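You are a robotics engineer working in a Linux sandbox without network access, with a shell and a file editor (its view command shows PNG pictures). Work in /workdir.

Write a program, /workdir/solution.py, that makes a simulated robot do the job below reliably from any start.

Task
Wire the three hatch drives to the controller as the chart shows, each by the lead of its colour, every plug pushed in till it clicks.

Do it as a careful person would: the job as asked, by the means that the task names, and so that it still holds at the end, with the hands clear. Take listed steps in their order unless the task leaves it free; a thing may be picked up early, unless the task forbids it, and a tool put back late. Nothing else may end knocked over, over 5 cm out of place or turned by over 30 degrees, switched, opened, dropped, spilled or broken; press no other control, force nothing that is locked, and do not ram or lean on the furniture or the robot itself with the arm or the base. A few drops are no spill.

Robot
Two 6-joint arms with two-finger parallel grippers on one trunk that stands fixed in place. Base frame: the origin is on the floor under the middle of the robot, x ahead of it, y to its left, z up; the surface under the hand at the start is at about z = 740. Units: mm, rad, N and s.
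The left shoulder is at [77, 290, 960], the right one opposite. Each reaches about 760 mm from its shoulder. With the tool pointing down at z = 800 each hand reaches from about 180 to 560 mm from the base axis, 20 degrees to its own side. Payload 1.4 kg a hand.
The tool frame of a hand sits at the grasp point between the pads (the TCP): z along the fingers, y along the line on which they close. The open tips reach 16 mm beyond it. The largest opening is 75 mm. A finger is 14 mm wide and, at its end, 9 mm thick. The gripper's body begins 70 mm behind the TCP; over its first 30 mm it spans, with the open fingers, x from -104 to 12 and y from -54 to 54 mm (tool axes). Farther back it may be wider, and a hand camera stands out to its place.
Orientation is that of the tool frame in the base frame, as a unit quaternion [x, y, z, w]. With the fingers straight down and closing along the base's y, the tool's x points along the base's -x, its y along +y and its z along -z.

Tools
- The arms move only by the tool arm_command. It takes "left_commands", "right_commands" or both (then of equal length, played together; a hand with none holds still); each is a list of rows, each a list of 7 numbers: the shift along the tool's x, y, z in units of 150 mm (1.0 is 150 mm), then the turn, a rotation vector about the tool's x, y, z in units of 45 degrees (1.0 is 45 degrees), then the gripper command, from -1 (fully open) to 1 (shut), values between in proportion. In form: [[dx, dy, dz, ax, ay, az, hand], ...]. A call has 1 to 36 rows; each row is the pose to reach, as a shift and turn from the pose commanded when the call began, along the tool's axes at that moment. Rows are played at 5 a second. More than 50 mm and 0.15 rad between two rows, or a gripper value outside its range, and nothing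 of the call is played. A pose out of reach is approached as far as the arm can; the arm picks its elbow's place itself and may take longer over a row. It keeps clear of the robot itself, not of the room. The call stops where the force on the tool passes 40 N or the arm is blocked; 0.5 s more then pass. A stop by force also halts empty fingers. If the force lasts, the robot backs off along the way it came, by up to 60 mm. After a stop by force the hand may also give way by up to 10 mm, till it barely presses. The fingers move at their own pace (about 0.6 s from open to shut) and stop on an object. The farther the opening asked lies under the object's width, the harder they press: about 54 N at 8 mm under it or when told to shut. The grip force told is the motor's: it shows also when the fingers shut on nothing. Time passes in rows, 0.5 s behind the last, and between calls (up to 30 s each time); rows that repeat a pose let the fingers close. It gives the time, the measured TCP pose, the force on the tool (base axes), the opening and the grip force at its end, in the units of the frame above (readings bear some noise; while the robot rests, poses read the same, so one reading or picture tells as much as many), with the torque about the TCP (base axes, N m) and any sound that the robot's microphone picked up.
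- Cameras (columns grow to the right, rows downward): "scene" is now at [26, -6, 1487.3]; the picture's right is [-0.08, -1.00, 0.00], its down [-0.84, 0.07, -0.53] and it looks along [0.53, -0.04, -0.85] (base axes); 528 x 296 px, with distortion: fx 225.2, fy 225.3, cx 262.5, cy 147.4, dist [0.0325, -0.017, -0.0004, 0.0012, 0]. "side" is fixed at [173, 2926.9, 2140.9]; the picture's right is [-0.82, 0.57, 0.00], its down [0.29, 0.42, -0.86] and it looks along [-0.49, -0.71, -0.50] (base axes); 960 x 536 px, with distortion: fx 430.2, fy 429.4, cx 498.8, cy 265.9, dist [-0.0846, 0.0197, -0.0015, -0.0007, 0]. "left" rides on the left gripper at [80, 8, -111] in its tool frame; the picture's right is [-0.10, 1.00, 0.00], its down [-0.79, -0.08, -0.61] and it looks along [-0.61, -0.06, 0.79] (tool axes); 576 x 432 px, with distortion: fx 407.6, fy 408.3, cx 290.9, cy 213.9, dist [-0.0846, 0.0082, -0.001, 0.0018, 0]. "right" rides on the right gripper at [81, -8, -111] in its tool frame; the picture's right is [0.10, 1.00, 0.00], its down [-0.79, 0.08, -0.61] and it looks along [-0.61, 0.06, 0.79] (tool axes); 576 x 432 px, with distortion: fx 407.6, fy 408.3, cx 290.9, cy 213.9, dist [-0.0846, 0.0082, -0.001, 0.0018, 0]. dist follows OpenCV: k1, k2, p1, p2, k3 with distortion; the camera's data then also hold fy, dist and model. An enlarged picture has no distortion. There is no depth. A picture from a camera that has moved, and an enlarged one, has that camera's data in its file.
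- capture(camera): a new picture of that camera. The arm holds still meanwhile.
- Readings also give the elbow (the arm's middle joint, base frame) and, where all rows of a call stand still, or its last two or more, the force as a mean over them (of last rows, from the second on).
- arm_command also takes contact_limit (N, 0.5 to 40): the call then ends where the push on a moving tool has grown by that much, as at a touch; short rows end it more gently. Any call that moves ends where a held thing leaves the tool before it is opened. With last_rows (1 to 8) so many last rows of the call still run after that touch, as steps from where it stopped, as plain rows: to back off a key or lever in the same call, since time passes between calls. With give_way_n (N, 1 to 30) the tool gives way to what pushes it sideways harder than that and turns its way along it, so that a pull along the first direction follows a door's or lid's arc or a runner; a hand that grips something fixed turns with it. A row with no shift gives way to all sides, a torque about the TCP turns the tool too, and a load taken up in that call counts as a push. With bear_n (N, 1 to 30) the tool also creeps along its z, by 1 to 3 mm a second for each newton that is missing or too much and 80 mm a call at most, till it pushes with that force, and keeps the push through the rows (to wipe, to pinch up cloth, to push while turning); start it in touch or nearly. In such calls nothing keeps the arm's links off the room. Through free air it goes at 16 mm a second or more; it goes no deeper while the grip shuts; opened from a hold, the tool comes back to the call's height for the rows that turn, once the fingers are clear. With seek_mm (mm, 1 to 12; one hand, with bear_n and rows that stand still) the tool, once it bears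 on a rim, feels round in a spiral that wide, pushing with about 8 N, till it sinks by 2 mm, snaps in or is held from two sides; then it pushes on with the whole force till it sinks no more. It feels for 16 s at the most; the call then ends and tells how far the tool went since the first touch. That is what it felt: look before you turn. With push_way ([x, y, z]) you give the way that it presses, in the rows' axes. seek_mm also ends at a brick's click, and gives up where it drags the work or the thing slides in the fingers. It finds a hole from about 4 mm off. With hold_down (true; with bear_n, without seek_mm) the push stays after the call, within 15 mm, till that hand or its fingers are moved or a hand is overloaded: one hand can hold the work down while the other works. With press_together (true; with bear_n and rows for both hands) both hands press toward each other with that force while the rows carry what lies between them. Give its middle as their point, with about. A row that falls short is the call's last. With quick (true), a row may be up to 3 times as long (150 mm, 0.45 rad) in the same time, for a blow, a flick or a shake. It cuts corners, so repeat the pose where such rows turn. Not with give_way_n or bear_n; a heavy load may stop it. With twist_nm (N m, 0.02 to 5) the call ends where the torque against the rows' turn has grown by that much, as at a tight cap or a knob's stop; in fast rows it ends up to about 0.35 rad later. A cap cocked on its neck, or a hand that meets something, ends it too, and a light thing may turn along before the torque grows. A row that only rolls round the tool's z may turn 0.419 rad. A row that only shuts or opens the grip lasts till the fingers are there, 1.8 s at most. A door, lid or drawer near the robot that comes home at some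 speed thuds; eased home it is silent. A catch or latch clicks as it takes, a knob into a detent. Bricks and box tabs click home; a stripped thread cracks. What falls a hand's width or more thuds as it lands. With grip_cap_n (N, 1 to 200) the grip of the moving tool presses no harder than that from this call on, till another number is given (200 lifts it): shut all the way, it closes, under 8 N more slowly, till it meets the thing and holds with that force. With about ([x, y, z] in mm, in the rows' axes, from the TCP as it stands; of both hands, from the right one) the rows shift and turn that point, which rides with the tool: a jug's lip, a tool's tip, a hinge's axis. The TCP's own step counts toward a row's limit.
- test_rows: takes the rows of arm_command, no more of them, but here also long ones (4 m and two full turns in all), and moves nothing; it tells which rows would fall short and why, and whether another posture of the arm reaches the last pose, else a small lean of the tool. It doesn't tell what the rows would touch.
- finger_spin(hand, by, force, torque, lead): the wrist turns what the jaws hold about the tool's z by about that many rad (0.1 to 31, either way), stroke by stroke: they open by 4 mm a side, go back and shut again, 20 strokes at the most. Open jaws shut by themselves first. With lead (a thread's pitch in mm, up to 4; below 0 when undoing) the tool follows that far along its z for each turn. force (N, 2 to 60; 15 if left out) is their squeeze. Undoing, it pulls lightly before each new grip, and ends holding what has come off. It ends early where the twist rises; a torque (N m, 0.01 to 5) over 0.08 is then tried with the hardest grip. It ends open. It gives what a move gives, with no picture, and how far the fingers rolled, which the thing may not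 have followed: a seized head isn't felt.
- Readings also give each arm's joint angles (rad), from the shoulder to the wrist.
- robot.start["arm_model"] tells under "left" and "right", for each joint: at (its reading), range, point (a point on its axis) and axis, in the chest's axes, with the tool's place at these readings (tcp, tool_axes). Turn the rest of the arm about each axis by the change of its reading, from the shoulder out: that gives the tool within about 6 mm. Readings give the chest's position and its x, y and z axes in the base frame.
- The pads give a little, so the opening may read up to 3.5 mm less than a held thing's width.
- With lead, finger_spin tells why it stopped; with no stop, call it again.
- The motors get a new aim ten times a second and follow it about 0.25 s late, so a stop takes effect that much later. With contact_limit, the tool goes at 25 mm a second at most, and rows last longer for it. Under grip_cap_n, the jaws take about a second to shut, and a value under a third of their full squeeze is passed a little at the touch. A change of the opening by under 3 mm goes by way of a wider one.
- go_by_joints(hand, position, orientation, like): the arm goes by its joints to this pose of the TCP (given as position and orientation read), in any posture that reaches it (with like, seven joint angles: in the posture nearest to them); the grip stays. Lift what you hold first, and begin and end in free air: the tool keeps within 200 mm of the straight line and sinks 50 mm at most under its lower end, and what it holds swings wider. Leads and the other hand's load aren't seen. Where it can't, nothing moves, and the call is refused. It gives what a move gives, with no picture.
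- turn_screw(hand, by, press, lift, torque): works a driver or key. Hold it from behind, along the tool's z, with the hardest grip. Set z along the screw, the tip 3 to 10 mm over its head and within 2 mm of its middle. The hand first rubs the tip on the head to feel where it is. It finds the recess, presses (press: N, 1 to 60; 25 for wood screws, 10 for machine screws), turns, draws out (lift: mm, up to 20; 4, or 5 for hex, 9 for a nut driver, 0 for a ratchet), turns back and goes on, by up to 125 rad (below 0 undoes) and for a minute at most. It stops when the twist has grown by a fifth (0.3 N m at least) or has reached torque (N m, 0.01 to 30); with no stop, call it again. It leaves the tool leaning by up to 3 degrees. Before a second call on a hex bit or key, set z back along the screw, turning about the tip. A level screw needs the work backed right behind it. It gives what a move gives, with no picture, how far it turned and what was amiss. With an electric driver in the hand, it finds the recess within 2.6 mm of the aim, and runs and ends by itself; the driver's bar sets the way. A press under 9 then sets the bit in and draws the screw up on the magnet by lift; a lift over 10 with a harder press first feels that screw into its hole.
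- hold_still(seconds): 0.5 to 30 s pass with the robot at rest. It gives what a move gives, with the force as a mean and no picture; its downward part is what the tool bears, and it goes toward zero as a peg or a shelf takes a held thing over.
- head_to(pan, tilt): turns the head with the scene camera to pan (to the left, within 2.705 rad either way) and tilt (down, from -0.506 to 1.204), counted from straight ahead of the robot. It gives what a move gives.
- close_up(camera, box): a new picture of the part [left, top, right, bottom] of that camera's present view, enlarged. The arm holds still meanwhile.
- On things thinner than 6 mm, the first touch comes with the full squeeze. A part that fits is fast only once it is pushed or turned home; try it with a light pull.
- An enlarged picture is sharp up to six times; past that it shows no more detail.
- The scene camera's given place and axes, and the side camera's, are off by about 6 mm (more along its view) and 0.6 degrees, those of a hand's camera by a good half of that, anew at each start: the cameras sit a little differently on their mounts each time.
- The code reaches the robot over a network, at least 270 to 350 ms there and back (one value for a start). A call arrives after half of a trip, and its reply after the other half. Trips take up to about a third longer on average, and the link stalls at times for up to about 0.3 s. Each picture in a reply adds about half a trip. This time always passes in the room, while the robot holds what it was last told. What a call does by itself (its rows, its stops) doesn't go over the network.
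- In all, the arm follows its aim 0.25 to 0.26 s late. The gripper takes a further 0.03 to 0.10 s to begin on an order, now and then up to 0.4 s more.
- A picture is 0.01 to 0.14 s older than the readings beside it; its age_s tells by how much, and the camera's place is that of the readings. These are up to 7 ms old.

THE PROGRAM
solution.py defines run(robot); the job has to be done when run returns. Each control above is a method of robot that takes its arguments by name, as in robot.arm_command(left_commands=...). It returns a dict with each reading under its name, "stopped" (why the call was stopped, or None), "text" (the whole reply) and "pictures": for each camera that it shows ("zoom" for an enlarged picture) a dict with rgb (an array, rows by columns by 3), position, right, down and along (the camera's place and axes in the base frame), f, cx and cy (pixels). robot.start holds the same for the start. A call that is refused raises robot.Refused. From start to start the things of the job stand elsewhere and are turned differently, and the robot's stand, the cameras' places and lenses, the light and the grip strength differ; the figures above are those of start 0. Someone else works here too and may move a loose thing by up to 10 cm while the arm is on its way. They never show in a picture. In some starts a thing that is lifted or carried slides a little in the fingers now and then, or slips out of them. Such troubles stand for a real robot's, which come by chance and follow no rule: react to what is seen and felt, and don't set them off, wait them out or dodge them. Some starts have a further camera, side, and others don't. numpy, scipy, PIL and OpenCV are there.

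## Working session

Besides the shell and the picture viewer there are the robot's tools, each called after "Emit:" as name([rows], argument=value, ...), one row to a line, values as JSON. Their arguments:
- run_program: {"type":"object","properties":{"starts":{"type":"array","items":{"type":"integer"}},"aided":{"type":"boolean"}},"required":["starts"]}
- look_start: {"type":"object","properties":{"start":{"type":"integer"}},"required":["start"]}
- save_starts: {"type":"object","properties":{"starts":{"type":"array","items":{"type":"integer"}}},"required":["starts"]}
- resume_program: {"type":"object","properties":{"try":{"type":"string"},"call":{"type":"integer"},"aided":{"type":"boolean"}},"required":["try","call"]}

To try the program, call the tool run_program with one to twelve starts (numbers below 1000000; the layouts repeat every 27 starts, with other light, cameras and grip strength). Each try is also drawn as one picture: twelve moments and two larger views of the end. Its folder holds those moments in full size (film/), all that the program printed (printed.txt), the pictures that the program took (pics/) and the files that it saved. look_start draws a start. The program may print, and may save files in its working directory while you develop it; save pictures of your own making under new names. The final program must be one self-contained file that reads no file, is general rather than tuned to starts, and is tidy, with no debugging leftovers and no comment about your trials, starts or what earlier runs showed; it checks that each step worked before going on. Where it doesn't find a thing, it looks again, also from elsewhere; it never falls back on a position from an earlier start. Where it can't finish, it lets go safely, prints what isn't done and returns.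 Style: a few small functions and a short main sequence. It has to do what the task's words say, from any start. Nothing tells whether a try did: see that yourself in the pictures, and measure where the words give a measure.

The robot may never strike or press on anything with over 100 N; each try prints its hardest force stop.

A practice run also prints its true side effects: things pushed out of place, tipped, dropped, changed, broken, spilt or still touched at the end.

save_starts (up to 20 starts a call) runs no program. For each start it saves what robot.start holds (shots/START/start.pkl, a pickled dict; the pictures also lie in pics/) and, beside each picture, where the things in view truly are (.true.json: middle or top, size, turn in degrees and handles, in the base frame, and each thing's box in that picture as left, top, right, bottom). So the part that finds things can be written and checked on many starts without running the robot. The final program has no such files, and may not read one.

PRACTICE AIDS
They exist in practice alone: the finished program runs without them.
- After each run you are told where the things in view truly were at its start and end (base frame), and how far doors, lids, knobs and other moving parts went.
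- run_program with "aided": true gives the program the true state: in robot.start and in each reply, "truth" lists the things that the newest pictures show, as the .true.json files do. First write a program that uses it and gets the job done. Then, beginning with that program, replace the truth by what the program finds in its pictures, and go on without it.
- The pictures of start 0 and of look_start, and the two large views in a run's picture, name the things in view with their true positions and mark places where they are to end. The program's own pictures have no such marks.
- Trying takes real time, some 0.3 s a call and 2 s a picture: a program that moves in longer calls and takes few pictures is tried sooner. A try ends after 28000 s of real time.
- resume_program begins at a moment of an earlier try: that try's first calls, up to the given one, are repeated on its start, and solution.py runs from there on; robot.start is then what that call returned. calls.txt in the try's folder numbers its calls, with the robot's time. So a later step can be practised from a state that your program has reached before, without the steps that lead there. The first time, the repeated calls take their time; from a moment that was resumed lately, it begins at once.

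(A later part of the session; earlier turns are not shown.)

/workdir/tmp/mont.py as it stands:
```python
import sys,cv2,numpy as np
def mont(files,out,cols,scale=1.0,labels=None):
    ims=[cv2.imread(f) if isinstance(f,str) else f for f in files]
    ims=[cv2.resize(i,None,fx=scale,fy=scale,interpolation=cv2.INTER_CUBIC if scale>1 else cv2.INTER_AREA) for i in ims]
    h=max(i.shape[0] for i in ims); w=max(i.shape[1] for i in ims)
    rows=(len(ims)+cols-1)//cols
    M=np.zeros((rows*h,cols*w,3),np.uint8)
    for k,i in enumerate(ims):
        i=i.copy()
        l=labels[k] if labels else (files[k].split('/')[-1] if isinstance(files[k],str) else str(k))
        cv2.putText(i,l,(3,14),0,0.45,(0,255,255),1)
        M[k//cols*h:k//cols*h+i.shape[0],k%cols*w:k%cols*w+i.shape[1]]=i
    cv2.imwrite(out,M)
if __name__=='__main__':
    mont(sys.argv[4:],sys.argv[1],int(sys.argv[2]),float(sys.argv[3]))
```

View /workdir/tmp/scenes0.png

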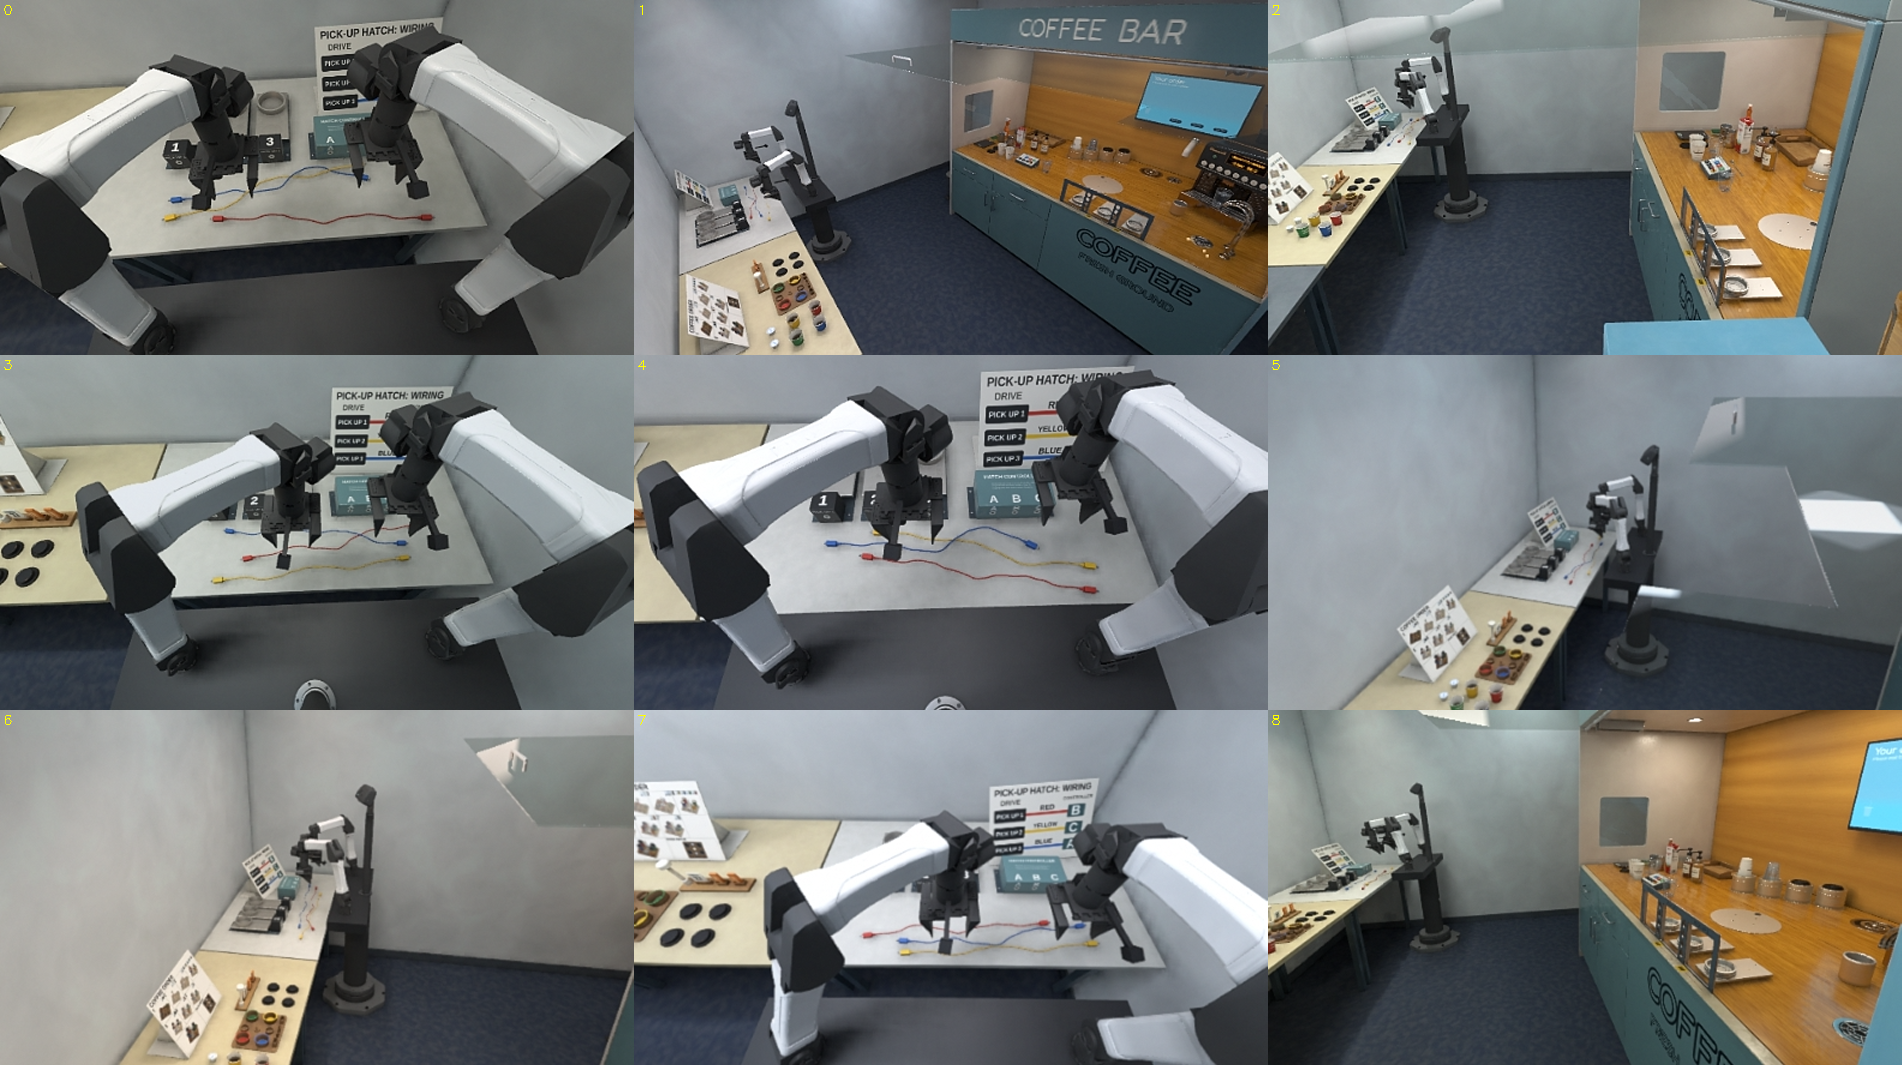

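View /workdir/tmp/scenes1.png

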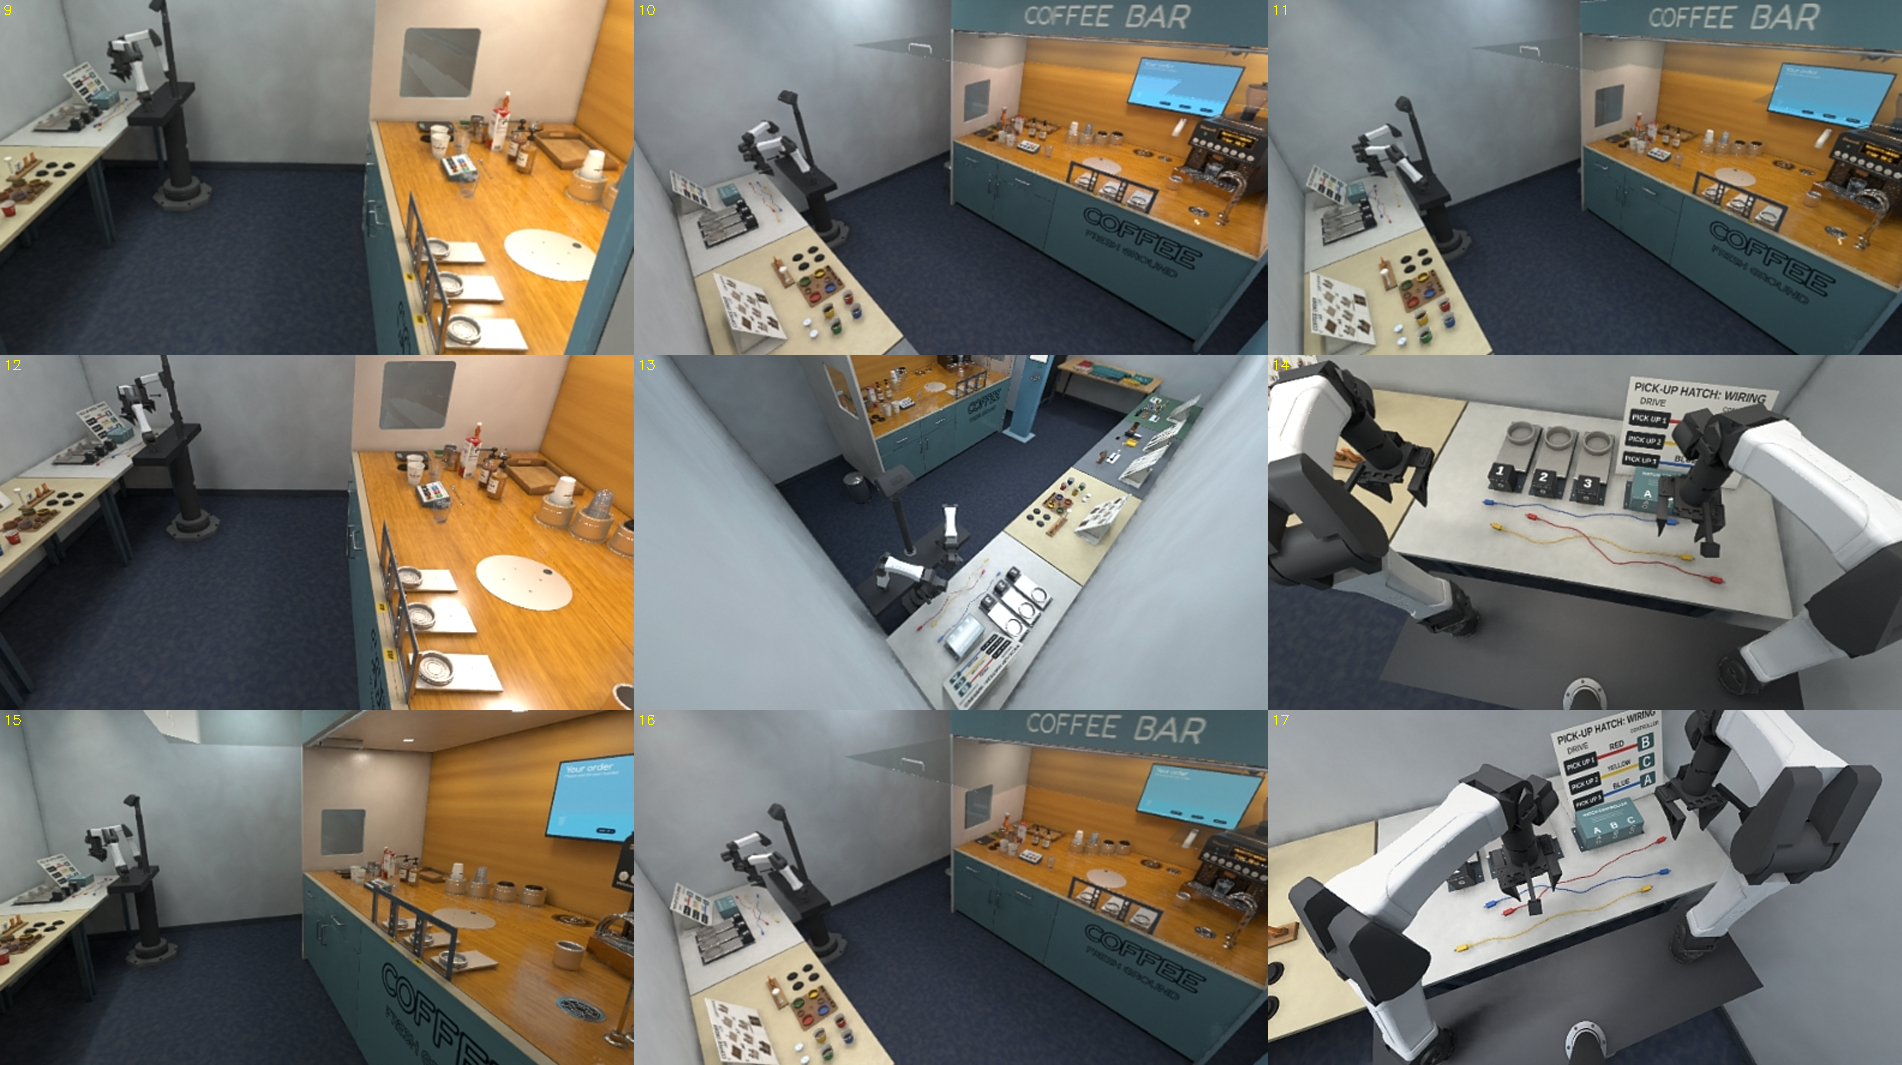

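View /workdir/tmp/scenes2.png

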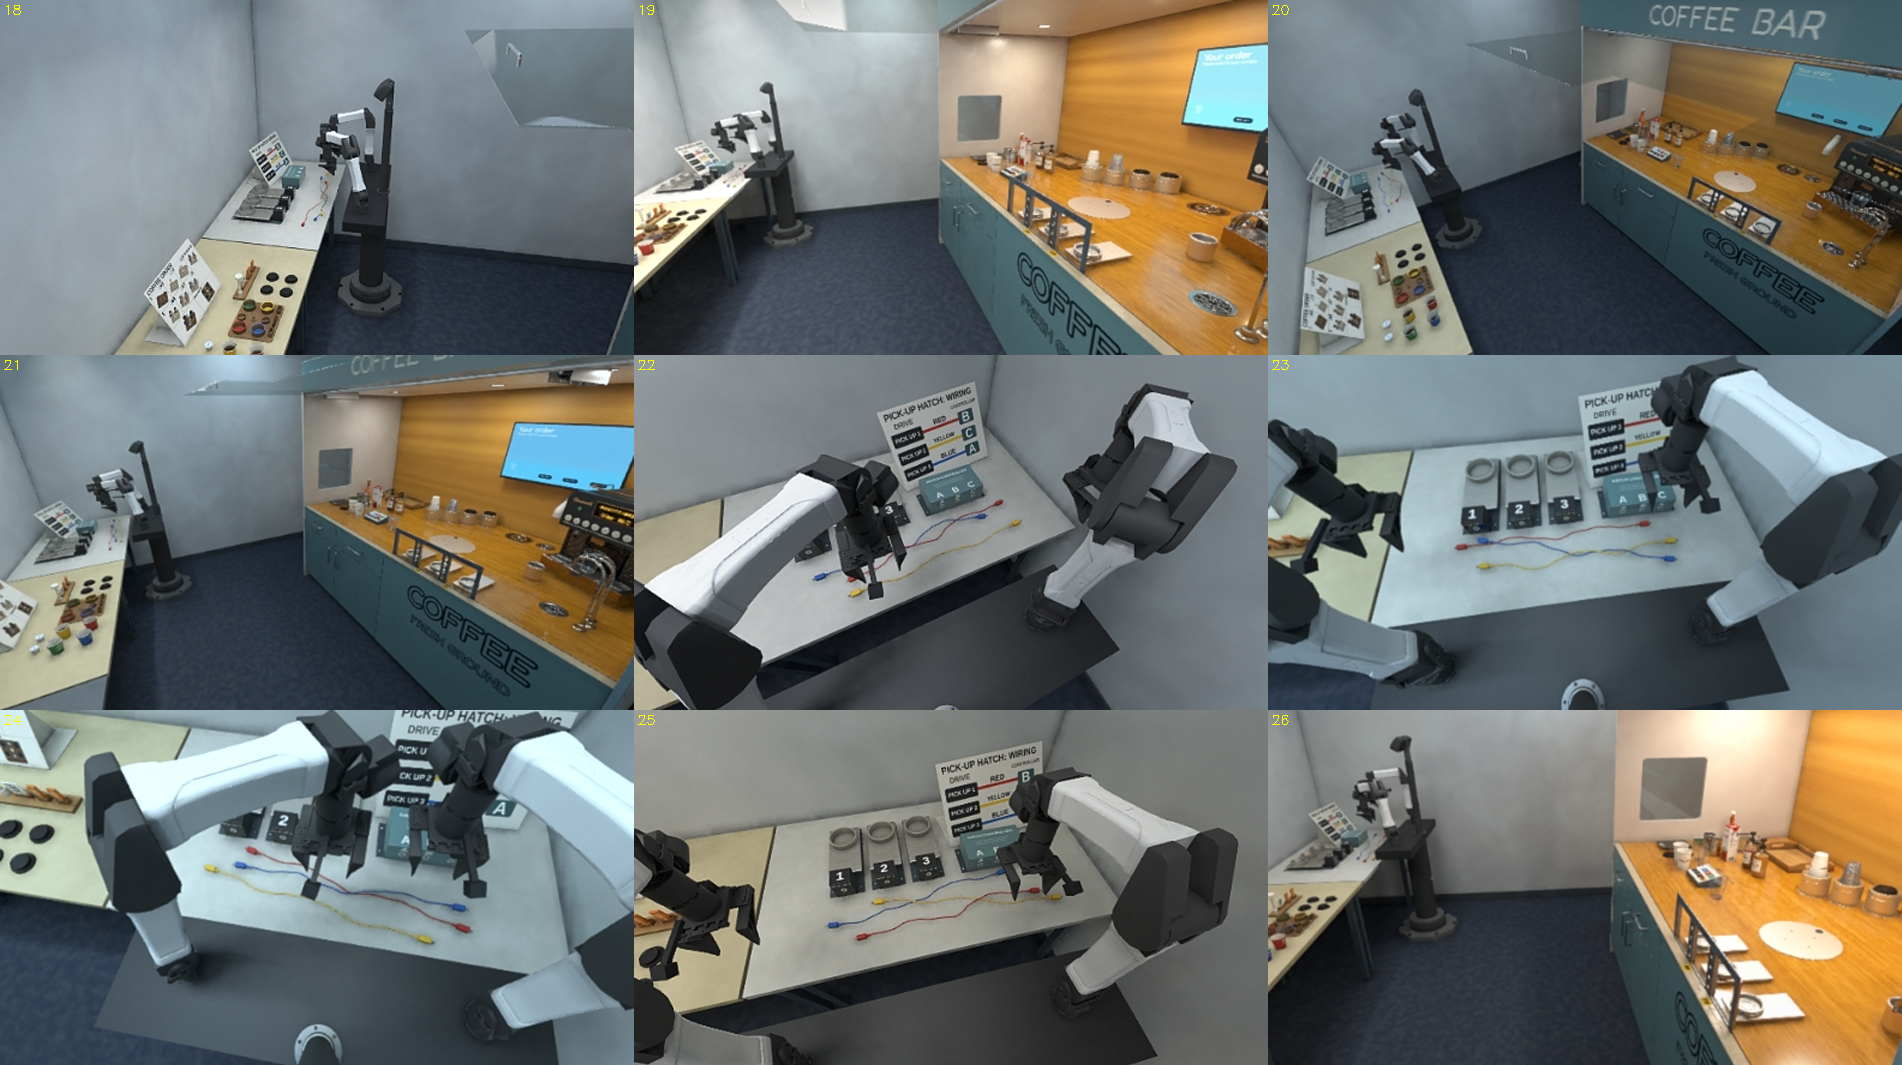

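```bash
cd /workdir; python3 -c "
import pickle,json,glob,numpy as np
for i in range(27):
    s=pickle.load(open(f'shots/{i}/start.pkl','rb'))
    th={}
    for f in glob.glob(f'shots/{i}/pics/*.true.json'):
        for t in json.load(open(f))['things']:
            th[(t['name'],tuple(t['centre']))]=t
    print(i,'L',s['left_position'],'R',s['right_position'],s.get('head pan, tilt'),list(s['pictures']),[ (p['rgb'].shape[:2],p['f']) for p in s['pictures'].values()])
    print('    ',' '.join(f\"{k[0][0]}({k[1][0]:.0f},{k[1][1]:.0f},{k[1][2]:.0f})\" for k in sorted(th) if 'plug' in k[0]), set(k[0] for k in th if 'plug' not in k[0] and 'lead' not in k[0]))
"
python3 -c "
import sys; sys.path.insert(0,'tmp')
from mont import mont
r=range(0,6)
mont([f'shots/{i}/pics/000_{c}.png' for i in r for c in ('right','left')],f'tmp/hands.png',4,0.85,[str(i)+c for i in r for c in ('right','left')])
"
```

```text
0 L [305.9, 138.6, 990.0] R [293.2, -158.4, 1028.2] [-0.084, 1.007] ['scene', 'right', 'left', 'side'] [((296, 528), 225.2), ((432, 576), 407.6), ((432, 576), 407.6), ((536, 960), 430.2)]
     b(435,380,747) b(469,-198,747) r(316,-357,747) r(362,249,747) y(377,387,747) y(517,-192,748) set()
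1 L [308.9, 376.4, 988.5] R [309.8, -337.4, 1022.6] None ['scene', 'right', 'left', 'side'] [((296, 528), 235.5), ((432, 576), 407.6), ((432, 576), 407.6), ((536, 960), 692.4)]
     b(456,159,747) b(490,-445,747) r(427,-464,747) r(522,133,747) y(341,-353,747) y(413,251,747) set()
2 L [272.1, 30.9, 991.4] R [310.9, -244.6, 1026.8] None ['scene', 'right', 'left', 'side'] [((296, 528), 395.8), ((432, 576), 407.6), ((432, 576), 407.6), ((536, 960), 420.0)]
     b(430,-344,747) b(431,263,747) r(325,-381,748) r(371,196,747) y(280,242,747) y(370,-339,747) set()
3 L [270.9, 40.0, 990.8] R [273.5, -191.3, 1028.2] [-0.049, 1.042] ['scene', 'right', 'left', 'side'] [((296, 528), 198.2), ((432, 576), 407.6), ((432, 576), 407.6), ((536, 960), 575.2)]
     b(381,-317,747) b(454,281,747) r(346,207,747) r(451,-383,747) y(275,292,747) y(325,-313,747) set()
4 L [269.6, 51.9, 991.0] R [305.7, -248.6, 989.8] [-0.024, 1.094] ['scene', 'right', 'left', 'side'] [((296, 528), 233.1), ((432, 576), 407.6), ((432, 576), 407.6), ((536, 960), 430.7)]
     b(360,-257,747) b(380,316,747) r(225,-388,747) r(336,209,747) y(292,-406,747) y(412,185,747) {'wiring chart'}
5 L [266.0, 67.4, 990.1] R [284.8, -174.3, 990.4] None ['scene', 'right', 'left', 'side'] [((296, 528), 395.8), ((432, 576), 407.6), ((432, 576), 407.6), ((536, 960), 427.2)]
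     b(365,-292,747) b(450,297,747) r(398,354,747) r(427,-252,747) y(321,197,747) y(405,-404,747) set()
6 L [307.9, 126.9, 990.5] R [289.7, -165.5, 990.4] None ['scene', 'right', 'left', 'side'] [((296, 528), 395.8), ((432, 576), 407.6), ((432, 576), 407.6), ((536, 960), 433.3)]
     b(348,326,747) b(386,-280,747) r(330,-249,747) y(285,-147,747) set()
7 L [272.0, -5.4, 992.0] R [271.4, -285.5, 989.2] [-0.002, 0.955] ['scene', 'right', 'left', 'side'] [((296, 528), 194.9), ((432, 576), 407.6), ((432, 576), 407.6), ((536, 960), 436.1)]
     b(356,147,747) b(416,-450,747) r(375,269,747) r(426,-330,747) y(317,137,747) y(352,-469,747) set()
8 L [303.4, 136.5, 990.8] R [260.1, -81.7, 990.3] None ['scene', 'right', 'left', 'side'] [((296, 528), 268.1), ((432, 576), 407.6), ((432, 576), 407.6), ((536, 960), 427.0)]
     b(495,449,747) b(501,-159,747) r(409,-134,747) y(386,-261,747) y(392,333,747) set()
9 L [255.5, 93.7, 1023.0] R [332.9, -210.9, 990.6] None ['scene', 'right', 'left', 'side'] [((296, 528), 395.8), ((432, 576), 407.6), ((432, 576), 407.6), ((536, 960), 558.1)]
     b(443,323,747) b(456,-283,747) r(371,-309,747) r(421,295,748) y(383,386,747) y(466,-216,747) {'wiring chart'}
10 L [310.8, 121.9, 990.8] R [296.5, -151.8, 990.1] None ['scene', 'right', 'left', 'side'] [((296, 528), 237.3), ((432, 576), 407.6), ((432, 576), 407.6), ((536, 960), 508.5)]
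     b(370,328,747) b(379,-278,747) r(414,299,747) r(436,-308,747) y(354,-147,747) set()
11 L [271.8, -8.8, 992.0] R [277.6, -279.1, 989.2] None ['scene', 'right', 'left', 'side'] [((296, 528), 235.0), ((432, 576), 407.6), ((432, 576), 407.6), ((536, 960), 449.9)]
     b(377,-364,747) b(410,217,747) r(387,-263,747) y(272,138,747) set()
12 L [273.7, 9.2, 991.2] R [288.6, -350.2, 989.7] None ['scene', 'right', 'left', 'side'] [((296, 528), 308.6), ((432, 576), 407.6), ((432, 576), 407.6), ((536, 960), 442.4)]
     b(356,-461,748) b(476,128,747) r(388,-276,748) r(512,292,747) y(365,96,747) y(390,-505,747) set()
13 L [258.5, 84.7, 990.3] R [306.4, -129.9, 990.3] None ['scene', 'right', 'left', 'side'] [((296, 528), 177.9), ((432, 576), 407.6), ((432, 576), 407.6), ((536, 960), 517.2)]
     b(504,374,747) b(520,-233,747) r(381,-285,747) r(413,303,747) y(426,-202,747) set()
14 L [273.5, 447.9, 1008.8] R [302.2, -143.5, 990.2] [0.176, 1.107] ['scene', 'right', 'left', 'side'] [((296, 528), 218.8), ((432, 576), 407.6), ((432, 576), 407.6), ((536, 960), 449.3)]
     b(447,413,747) b(477,-194,747) r(306,-325,747) r(419,256,747) y(362,-242,747) y(363,357,747) set()
15 L [268.9, 52.6, 1015.8] R [350.1, -249.7, 990.1] None ['scene', 'right', 'left', 'side'] [((296, 528), 256.1), ((432, 576), 407.6), ((432, 576), 407.6), ((536, 960), 424.3)]
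     b(329,222,747) b(416,-373,747) r(363,-341,747) r(468,253,747) y(406,182,747) {'wiring chart'}
16 L [271.2, 39.3, 990.4] R [307.1, -246.2, 1020.7] None ['scene', 'right', 'left', 'side'] [((296, 528), 237.7), ((432, 576), 407.6), ((432, 576), 407.6), ((536, 960), 692.4)]
     b(323,-278,747) b(438,315,747) r(380,215,747) r(469,-382,747) y(310,243,747) y(404,-351,747) set()
17 L [274.1, -0.8, 991.7] R [292.3, -392.1, 1021.2] [-0.358, 1.094] ['scene', 'right', 'left', 'side'] [((296, 528), 198.5), ((432, 576), 407.6), ((432, 576), 407.6), ((536, 960), 541.8)]
     b(324,-428,747) b(409,163,747) r(363,115,747) r(450,-485,747) y(286,-340,747) y(297,268,747) set()
18 L [273.3, 21.8, 991.1] R [284.9, -272.2, 989.3] None ['scene', 'right', 'left', 'side'] [((296, 528), 395.8), ((432, 576), 407.6), ((432, 576), 407.6), ((536, 960), 431.7)]
     b(356,250,747) b(424,-341,747) r(378,-272,747) r(419,327,747) y(327,180,747) y(395,-424,747) set()
19 L [289.8, 164.5, 990.5] R [247.2, -113.2, 1021.8] None ['scene', 'right', 'left', 'side'] [((296, 528), 253.8), ((432, 576), 407.6), ((432, 576), 407.6), ((536, 960), 526.0)]
     b(289,441,747) b(381,-153,747) r(356,320,747) r(366,-265,747) y(260,-142,747) set()
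20 L [272.0, 12.3, 994.0] R [184.8, -525.4, 988.5] None ['scene', 'right', 'left', 'side'] [((296, 528), 233.5), ((432, 576), 407.6), ((432, 576), 407.6), ((536, 960), 692.4)]
     b(468,244,747) b(479,-363,747) r(392,129,747) r(440,-447,747) y(359,-462,747) y(437,137,747) set()
21 L [267.6, 57.8, 990.6] R [329.0, -217.6, 990.5] None ['scene', 'right', 'left', 'side'] [((296, 528), 229.8), ((432, 576), 407.6), ((432, 576), 407.6), ((536, 960), 494.1)]
     b(315,193,747) b(376,-410,747) r(379,-239,749) y(274,215,747) y(324,-390,747) set()
22 L [273.9, 10.8, 991.4] R [184.1, -531.5, 1015.1] [-0.431, 0.991] ['scene', 'right', 'left', 'side'] [((296, 528), 197.7), ((432, 576), 407.6), ((432, 576), 407.6), ((536, 960), 435.0)]
     b(466,-377,748) b(466,219,747) r(417,123,747) r(497,-473,747) y(365,126,747) y(385,-481,747) set()
23 L [298.3, 397.7, 987.2] R [310.9, -241.5, 1017.4] [-0.119, 1.07] ['scene', 'right', 'left', 'side'] [((296, 528), 203.4), ((432, 576), 407.6), ((432, 576), 407.6), ((536, 960), 448.2)]
     b(278,-319,747) b(420,268,747) r(407,336,747) r(413,-272,747) y(331,259,747) y(339,-340,747) {'wiring chart'}
24 L [267.9, 45.1, 990.2] R [291.5, -160.4, 990.6] [0.171, 1.159] ['scene', 'right', 'left', 'side'] [((296, 528), 241.3), ((432, 576), 407.6), ((432, 576), 407.6), ((536, 960), 433.1)]
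     b(333,-313,747) b(359,292,747) r(278,-321,747) r(412,272,747) y(232,-227,747) y(336,372,747) {'wiring chart'}
25 L [307.2, 382.0, 989.1] R [286.7, -271.9, 989.6] [-0.218, 0.983] ['scene', 'right', 'left', 'side'] [((296, 528), 210.6), ((432, 576), 407.6), ((432, 576), 407.6), ((536, 960), 442.2)]
     b(444,274,747) b(524,-327,747) r(382,187,747) r(420,-411,747) y(378,-470,747) y(498,125,747) set()
26 L [262.7, 71.8, 990.5] R [269.9, -196.9, 1033.9] None ['scene', 'right', 'left', 'side'] [((296, 528), 369.1), ((432, 576), 407.6), ((432, 576), 407.6), ((536, 960), 538.2)]
     b(356,245,747) b(421,-359,747) r(287,307,747) r(328,-299,747) y(240,268,747) set()
```

View /workdir/tmp/hands.png

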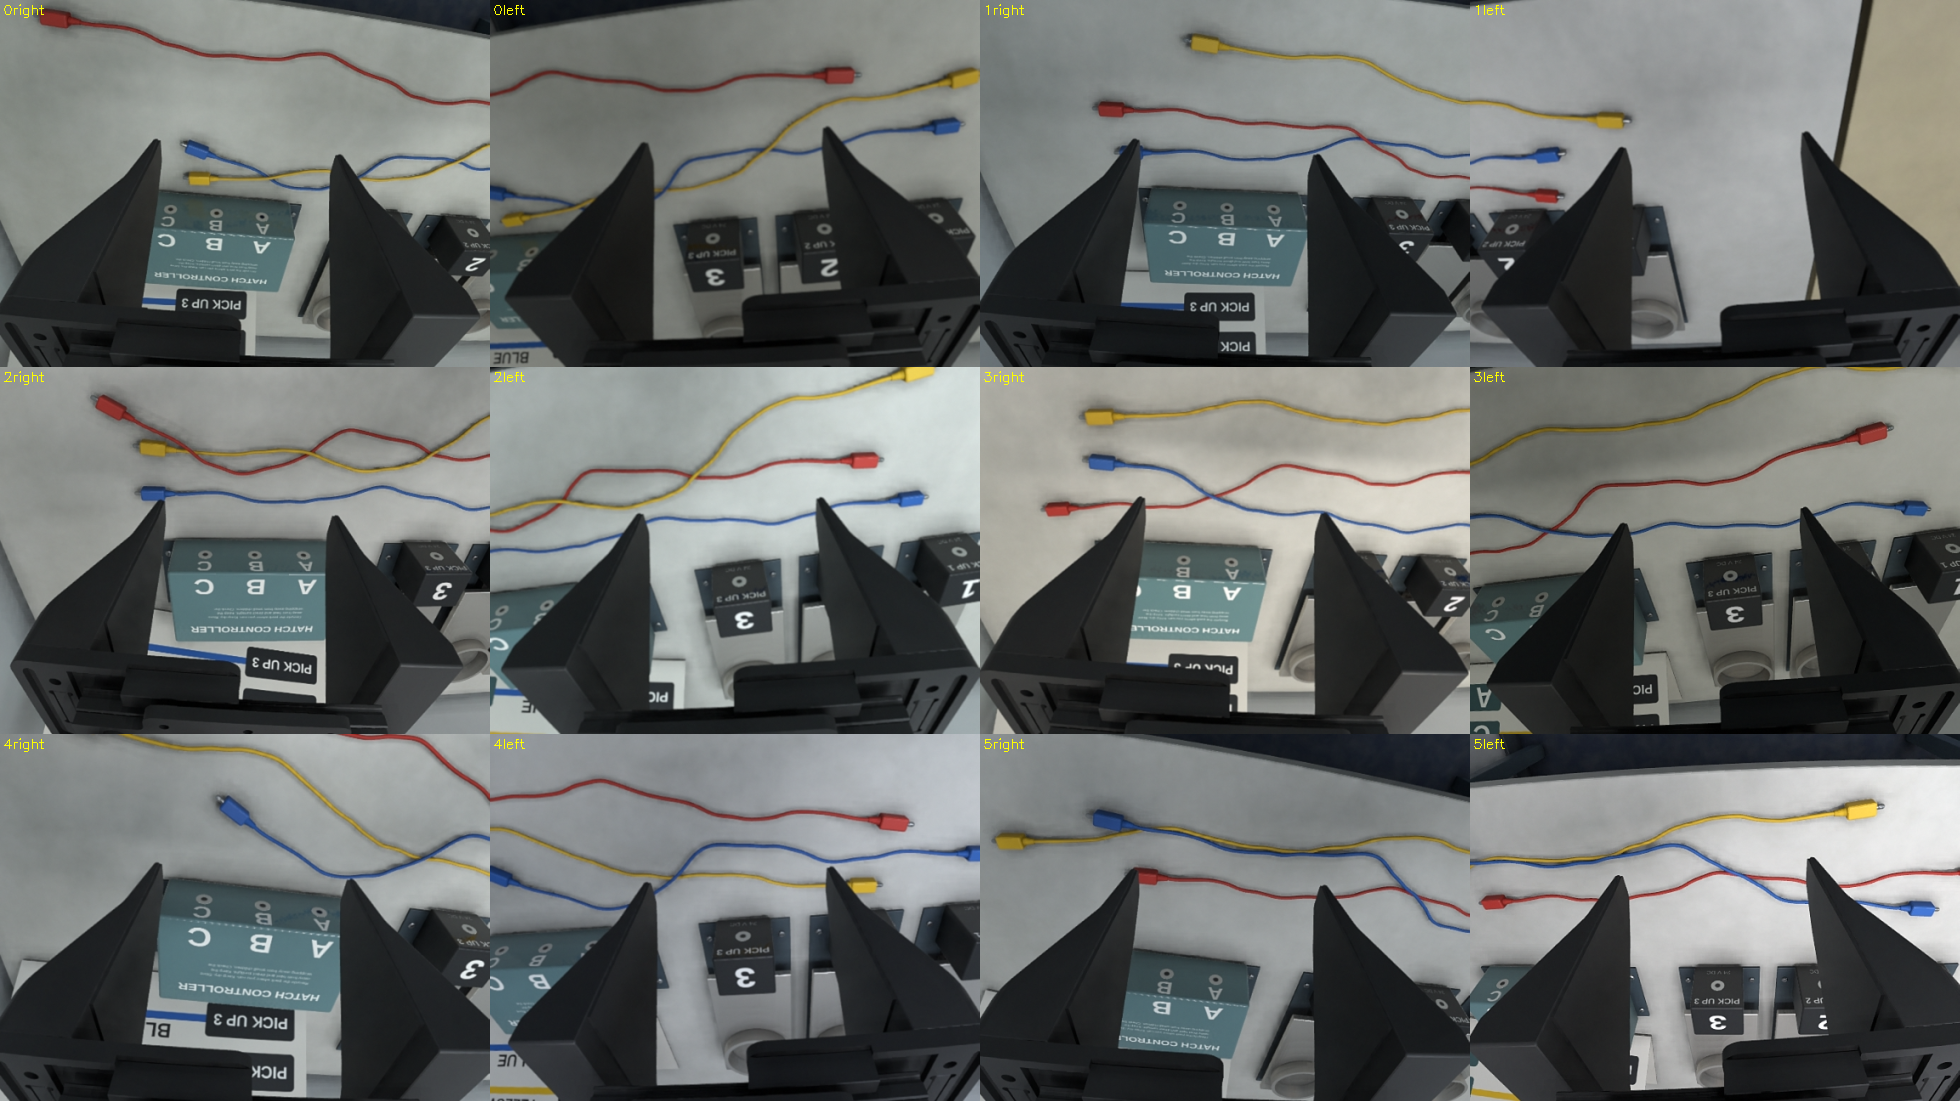

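```bash
cd /workdir; cat > solution.py <<'E'
import numpy as np, pickle, cv2
from scipy.spatial.transform import Rotation as Rot
def show(r,tag):
    print('---',tag); print(r['text'])
    print([k for k in r], list(r.get('pictures',{})))
def run(robot):
    s=robot.start
    print(s.get('truth'))
    print([a for a in dir(robot) if not a.startswith('_')])
    r=robot.close_up(camera='right',box=[170,210,370,360]); show(r,'cu')
    print({k:(v if k!='rgb' else v.shape) for k,v in r['pictures']['zoom'].items()})
    r=robot.close_up(camera='right',box=[190,150,290,225])
    r=robot.close_up(camera='left',box=[200,240,400,390])
    r=robot.close_up(camera='left',box=[360,50,460,125])
    r=robot.arm_command(left_commands=[[0,0.2*k,0,0,0,0,-1] for k in range(1,9)],right_commands=[[0,-0.2*k,0,0,0,0,-1] for k in range(1,9)]); show(r,'mv')
    print(r.get('truth'))
    r=robot.capture(camera='scene'); show(r,'cap')
    r=robot.close_up(camera='scene',box=[250,5,390,145])
    r=robot.close_up(camera='scene',box=[120,60,260,160])
    r=robot.hold_still(seconds=1); show(r,'hold')
    r=robot.test_rows(left_commands=[[-2,0,0,0,0,0,-1],[-3,0,0,0,0,0,-1]]); show(r,'test')
E
```

```text
(no output)
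```

Emit:
run_program(starts=[0], aided=true)

```text
start 0: the program ran to its end; ended at 8 s after 10 calls; force stops 0; side effects: none; picture: runs/004_start0/film.png
truly, at the start (base frame, mm): red lead middle [342.0, -54.0, 743.0]; red plug middle [362.0, 249.0, 747.0], turned 169.0 degrees; red plug middle [316.0, -357.0, 747.0], turned -157.0 degrees; yellow lead middle [458.0, 101.0, 744.0]; yellow plug middle [377.0, 387.0, 747.0], turned 36.0 degrees; yellow plug middle [517.0, -192.0, 748.0], turned -86.0 degrees; blue lead middle [473.0, 86.0, 744.0]; blue plug middle [435.0, 380.0, 747.0], turned -47.0 degrees; blue plug middle [469.0, -198.0, 747.0], turned -85.0 degrees
truly, at the end (base frame, mm): red lead middle [342.0, -54.0, 743.0]; red plug middle [362.0, 249.0, 747.0], turned 169.0 degrees; red plug middle [316.0, -357.0, 747.0], turned -157.0 degrees; yellow lead middle [458.0, 101.0, 744.0]; yellow plug middle [377.0, 387.0, 747.0], turned 36.0 degrees; yellow plug middle [517.0, -192.0, 748.0], turned -86.0 degrees; blue lead middle [473.0, 86.0, 744.0]; blue plug middle [435.0, 380.0, 747.0], turned -47.0 degrees; blue plug middle [469.0, -198.0, 747.0], turned -85.0 degrees
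, 'centre': [458.0, 101.0, 744.0], 'corners': [[382.0, 364.0, 748.0], [515.0, -169.0, 748.0], [515.0, -169.0, 748.0], [382.0, 364.0, 748.0]], 'top_z': 748.0}, {'name': 'yellow plug', 'centre': [377.0, 387.0, 747.0], 'size': [15.0, 15.0, 52.0], 'yaw': 36.0, 'tilt': 90, 'foot_top_z': [740.0, 755.0]}, {'name': 'yellow plug', 'centre': [517.0, -192.0, 748.0], 'size': [15.0, 15.0, 52.0], 'yaw': -86.0, 'tilt': 90, 'foot_top_z': [740.0, 755.0]}, {'name': 'blue lead', 'centre': [473.0, 86.0, 744.0], 'corners': [[436.0, 357.0, 747.0], [477.0, -175.0, 747.0], [477.0, -175.0, 747.0], [436.0, 357.0, 747.0]], 'top_z': 748.0}, {'name': 'blue plug', 'centre': [435.0, 380.0, 747.0], 'size': [15.0, 15.0, 52.0], 'yaw': -47.0, 'tilt': 90, 'foot_top_z': [740.0, 755.0]}, {'name': 'blue plug', 'centre': [469.0, -198.0, 747.0], 'size': [15.0, 15.0, 52.0], 'yaw': -85.0, 'tilt': 90, 'foot_top_z': [740.0, 755.0]}]
--- cap
taken
['stopped', 'text', 'taken', 'truth', 'pictures'] ['scene']
--- hold
time_s: 7.2
left_position: [301.7, 377.0, 990.0]
left_orientation: [0.0, 1.0, 0.005, 0.003]
left_force: [-2.1, -1.0, -0.6]
left_mean force: [-2.14, -1.29, -1.19]
left_ft_torque: [0.05, 0.03, 0.04]
left_grip_width: 74.8
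left_gripper_force: 0.0
left_joint angles: [-0.258, 0.084, 0.0, 1.698, 1.353, 1.58, -0.258]
left_elbow: [98.6, 313.7, 1221.2]
right_position: [291.8, -396.7, 1026.1]
right_orientation: [0.0, 1.0, 0.0, -0.004]
right_force: [-2.2, 1.2, -1.2]
right_mean force: [-2.48, 1.48, -1.95]
right_ft_torque: [-0.02, 0.0, -0.03]
right_grip_width: 74.9
right_gripper_force: 0.1
right_joint angles: [-0.335, 0.098, 0.0, 1.541, 1.511, 1.573, -0.337]
right_elbow: [103.8, -312.6, 1220.5]
chest position: [-0.1, -0.0, 960.2]
chest axes: [[1.0, 0.0, 0.0], [0.0, 1.0, 0.0], [0.0, 0.0, 1.0]]
head pan, tilt: [-0.084, 1.007]
['stopped', 'text', 'time_s', 'left_position', 'left_orientation', 'left_force', 'left_mean force', 'left_ft_torque', 'left_grip_width', 'left_gripper_force', 'left_joint angles', 'left_elbow', 'right_position', 'right_orientation', 'right_force', 'right_mean force', 'right_ft_torque', 'right_grip_width', 'right_gripper_force', 'right_joint angles', 'right_elbow', 'chest position', 'chest axes', 'head pan, tilt', 'truth', 'pictures'] []
--- test
left hand would fall short: row 1, 2 (row 1: joint 4 at its end (1 is at the shoulder); short by 178.0 mm and 0.0 rad; no clear posture reaches the last pose from here)
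['stopped', 'text', 'left hand would fall short', 'truth', 'pictures'] []
```

```bash
cd /workdir; ls -R runs/004_start0; cat runs/004_start0/calls.txt; cut -c1-600 runs/004_start0/printed.txt | head -60; python3 tmp/mont.py tmp/m.png 3 1 runs/004_start0/pics/*zoom*.png
```

```text
runs/004_start0:
calls.txt
film
film.png
pics
printed.txt
solution.py

runs/004_start0/film:
00_0s.png
01_0s.png
02_0s.png
03_4s.png
04_4s.png
05_4s.png
06_4s.png
07_4s.png
08_4s.png
09_8s.png
10_8s.png
11_8s.png

runs/004_start0/pics:
000_left.json
000_left.png
000_right.json
000_right.png
000_scene.json
000_scene.png
000_side.json
000_side.png
001_zoom.json
001_zoom.png
002_zoom.json
002_zoom.png
003_zoom.json
003_zoom.png
004_zoom.json
004_zoom.png
006_scene.json
006_scene.png
007_zoom.json
007_zoom.png
008_zoom.json
008_zoom.png
1 0.2 s close_up
2 0.7 s close_up
3 1.1 s close_up
4 1.6 s close_up
5 4.1 s arm_command
6 4.4 s capture
7 4.8 s close_up
8 5.3 s close_up
9 7.2 s hold_still
10 7.5 s test_rows
[{'name': 'red lead', 'centre': [342.0, -54.0, 743.0], 'corners': [[318.0, -333.0, 747.0], [318.0, -333.0, 747.0], [360.0, 225.0, 747.0], [360.0, 225.0, 747.0]], 'top_z': 748.0}, {'name': 'red plug', 'centre': [362.0, 249.0, 747.0], 'size': [15.0, 15.0, 52.0], 'yaw': 169.0, 'tilt': 90, 'foot_top_z': [740.0, 755.0]}, {'name': 'red plug', 'centre': [316.0, -357.0, 747.0], 'size': [15.0, 15.0, 52.0], 'yaw': -157.0, 'tilt': 90, 'foot_top_z': [740.0, 755.0]}, {'name': 'yellow lead', 'centre': [458.0, 101.0, 744.0], 'corners': [[382.0, 364.0, 748.0], [515.0, -169.0, 748.0], [515.0, -169.0, 748.0], [
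['Refused', 'start']
--- cu
2.83 times; it has an f, cx and cy of its own
['stopped', 'text', '2.83 times; it has an f, cx and cy of its own', 'truth', 'pictures'] ['zoom']
{'position': array([ 213.3, -167.2, 1138.8]), 'right': array([-0.0979,  0.9951,  0.0071]), 'down': array([0.7879, 0.0731, 0.6114]), 'along': array([ 0.608 ,  0.0655, -0.7913]), 'f': 1152.8, 'cx': 349.3, 'cy': 12.3, 'age_s': 0.028, 'rgb': (435, 576, 3)}
--- mv
time_s: 4.1
left_position: [301.7, 376.7, 989.8]
left_orientation: [0.001, 1.0, 0.005, 0.002]
left_force: [-2.1, -0.9, -0.7]
left_ft_torque: [0.03, 0.06, 0.07]
left_grip_width: 74.8
left_gripper_force: 0.1
left_joint angles: [-0.257, 0.084, 0.0, 1.7, 1.353, 1.58, -0.258]
left_elbow: [98.6, 313.7, 1221.2]
right_position: [291.6, -396.6, 1026.1]
right_orientation: [-0.001, 1.0, 0.0, -0.005]
right_force: [-2.6, 2.0, -3.1]
right_ft_torque: [-0.01, 0.01, -0.05]
right_grip_width: 74.9
right_gripper_force: 0.2
right_joint angles: [-0.335, 0.098, 0.0, 1.541, 1.511, 1.574, -0.337]
right_elbow: [103.8, -312.6, 1220.5]
left joints allow a turn about the tool's z of: [1.745, -2.443]
right joints allow a turn about the tool's z of: [2.618, -1.745]
chest position: [-0.1, -0.0, 960.2]
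chest axes: [[1.0, 0.0, 0.0], [0.0, 1.0, 0.0], [0.0, 0.0, 1.0]]
head pan, tilt: [-0.084, 1.007]
['stopped', 'text', 'time_s', 'left_position', 'left_orientation', 'left_force', 'left_ft_torque', 'left_grip_width', 'left_gripper_force', 'left_joint angles', 'left_elbow', 'right_position', 'right_orientation', 'right_force', 'right_ft_torque', 'right_grip_width', 'right_gripper_force', 'right_joint angles', 'right_elbow', "left joints allow a turn about the tool's z of", "right joints allow a turn about the tool's z of", 'chest position', 'chest axes', 'head pan, tilt', 'truth', 'pictures'] []
[{'name': 'red lead', 'centre': [342.0, -54.0, 743.0], 'corners': [[318.0, -333.0, 747.0], [318.0, -333.0, 747.0], [360.0, 225.0, 747.0], [360.0, 225.0, 747.0]], 'top_z': 748.0}, {'name': 'red plug', 'centre': [362.0, 249.0, 747.0], 'size': [15.0, 15.0, 52.0], 'yaw': 169.0, 'tilt': 90, 'foot_top_z': [740.0, 755.0]}, {'name': 'red plug', 'centre': [316.0, -357.0, 747.0], 'size': [15.0, 15.0, 52.0], 'yaw': -157.0, 'tilt': 90, 'foot_top_z': [740.0, 755.0]}, {'name': 'yellow lead', 'centre': [458.0, 101.0, 744.0], 'corners': [[382.0, 364.0, 748.0], [515.0, -169.0, 748.0], [515.0, -169.0, 748.0], [
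--- cap
taken
['stopped', 'text', 'taken', 'truth', 'pictures'] ['scene']
--- hold
time_s: 7.2
left_position: [301.7, 377.0, 990.0]
left_orientation: [0.0, 1.0, 0.005, 0.003]
left_force: [-2.1, -1.0, -0.6]
left_mean force: [-2.14, -1.29, -1.19]
left_ft_torque: [0.05, 0.03, 0.04]
left_grip_width: 74.8
left_gripper_force: 0.0
left_joint angles: [-0.258, 0.084, 0.0, 1.698, 1.353, 1.58, -0.258]
left_elbow: [98.6, 313.7, 1221.2]
right_position: [291.8, -396.7, 1026.1]
right_orientation: [0.0, 1.0, 0.0, -0.004]
right_force: [-2.2, 1.2, -1.2]
right_mean force: [-2.48, 1.48, -1.95]
right_ft_torque: [-0.02, 0.0, -0.03]
right_grip_width: 74.9
right_gripper_force: 0.1
right_joint angles: [-0.335, 0.098, 0.0, 1.541, 1.511, 1.573, -0.337]
right_elbow: [103.8, -312.6, 1220.5]
chest position: [-0.1, -0.0, 960.2]
chest axes: [[1.0, 0.0, 0.0], [0.0, 1.0, 0.0], [0.0, 0.0, 1.0]]
head pan, tilt: [-0.084, 1.007]
['stopped', 'text', 'time_s', 'left_position', 'left_orientation', 'left_force', 'left_mean force', 'left_ft_torque', 'left_grip_width', 'left_gripper_force', 'left_joint angles', 'left_elbow', 'right_position', 'right_orientation', 'right_force', 'right_mean force', 'right_ft_torque', 'right_grip_width', 'right_gripper_force', 'right_joint angles', 'right_elbow', 'chest position', 'chest axes', 'head pan, tilt', 'truth', 'pictures'] []
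--- test
left hand would fall short: row 1, 2 (row 1: joint 4 at its end (1 is at the shoulder); short by 178.0 mm and 0.0 rad; no clear posture reaches the last pose from here)
```

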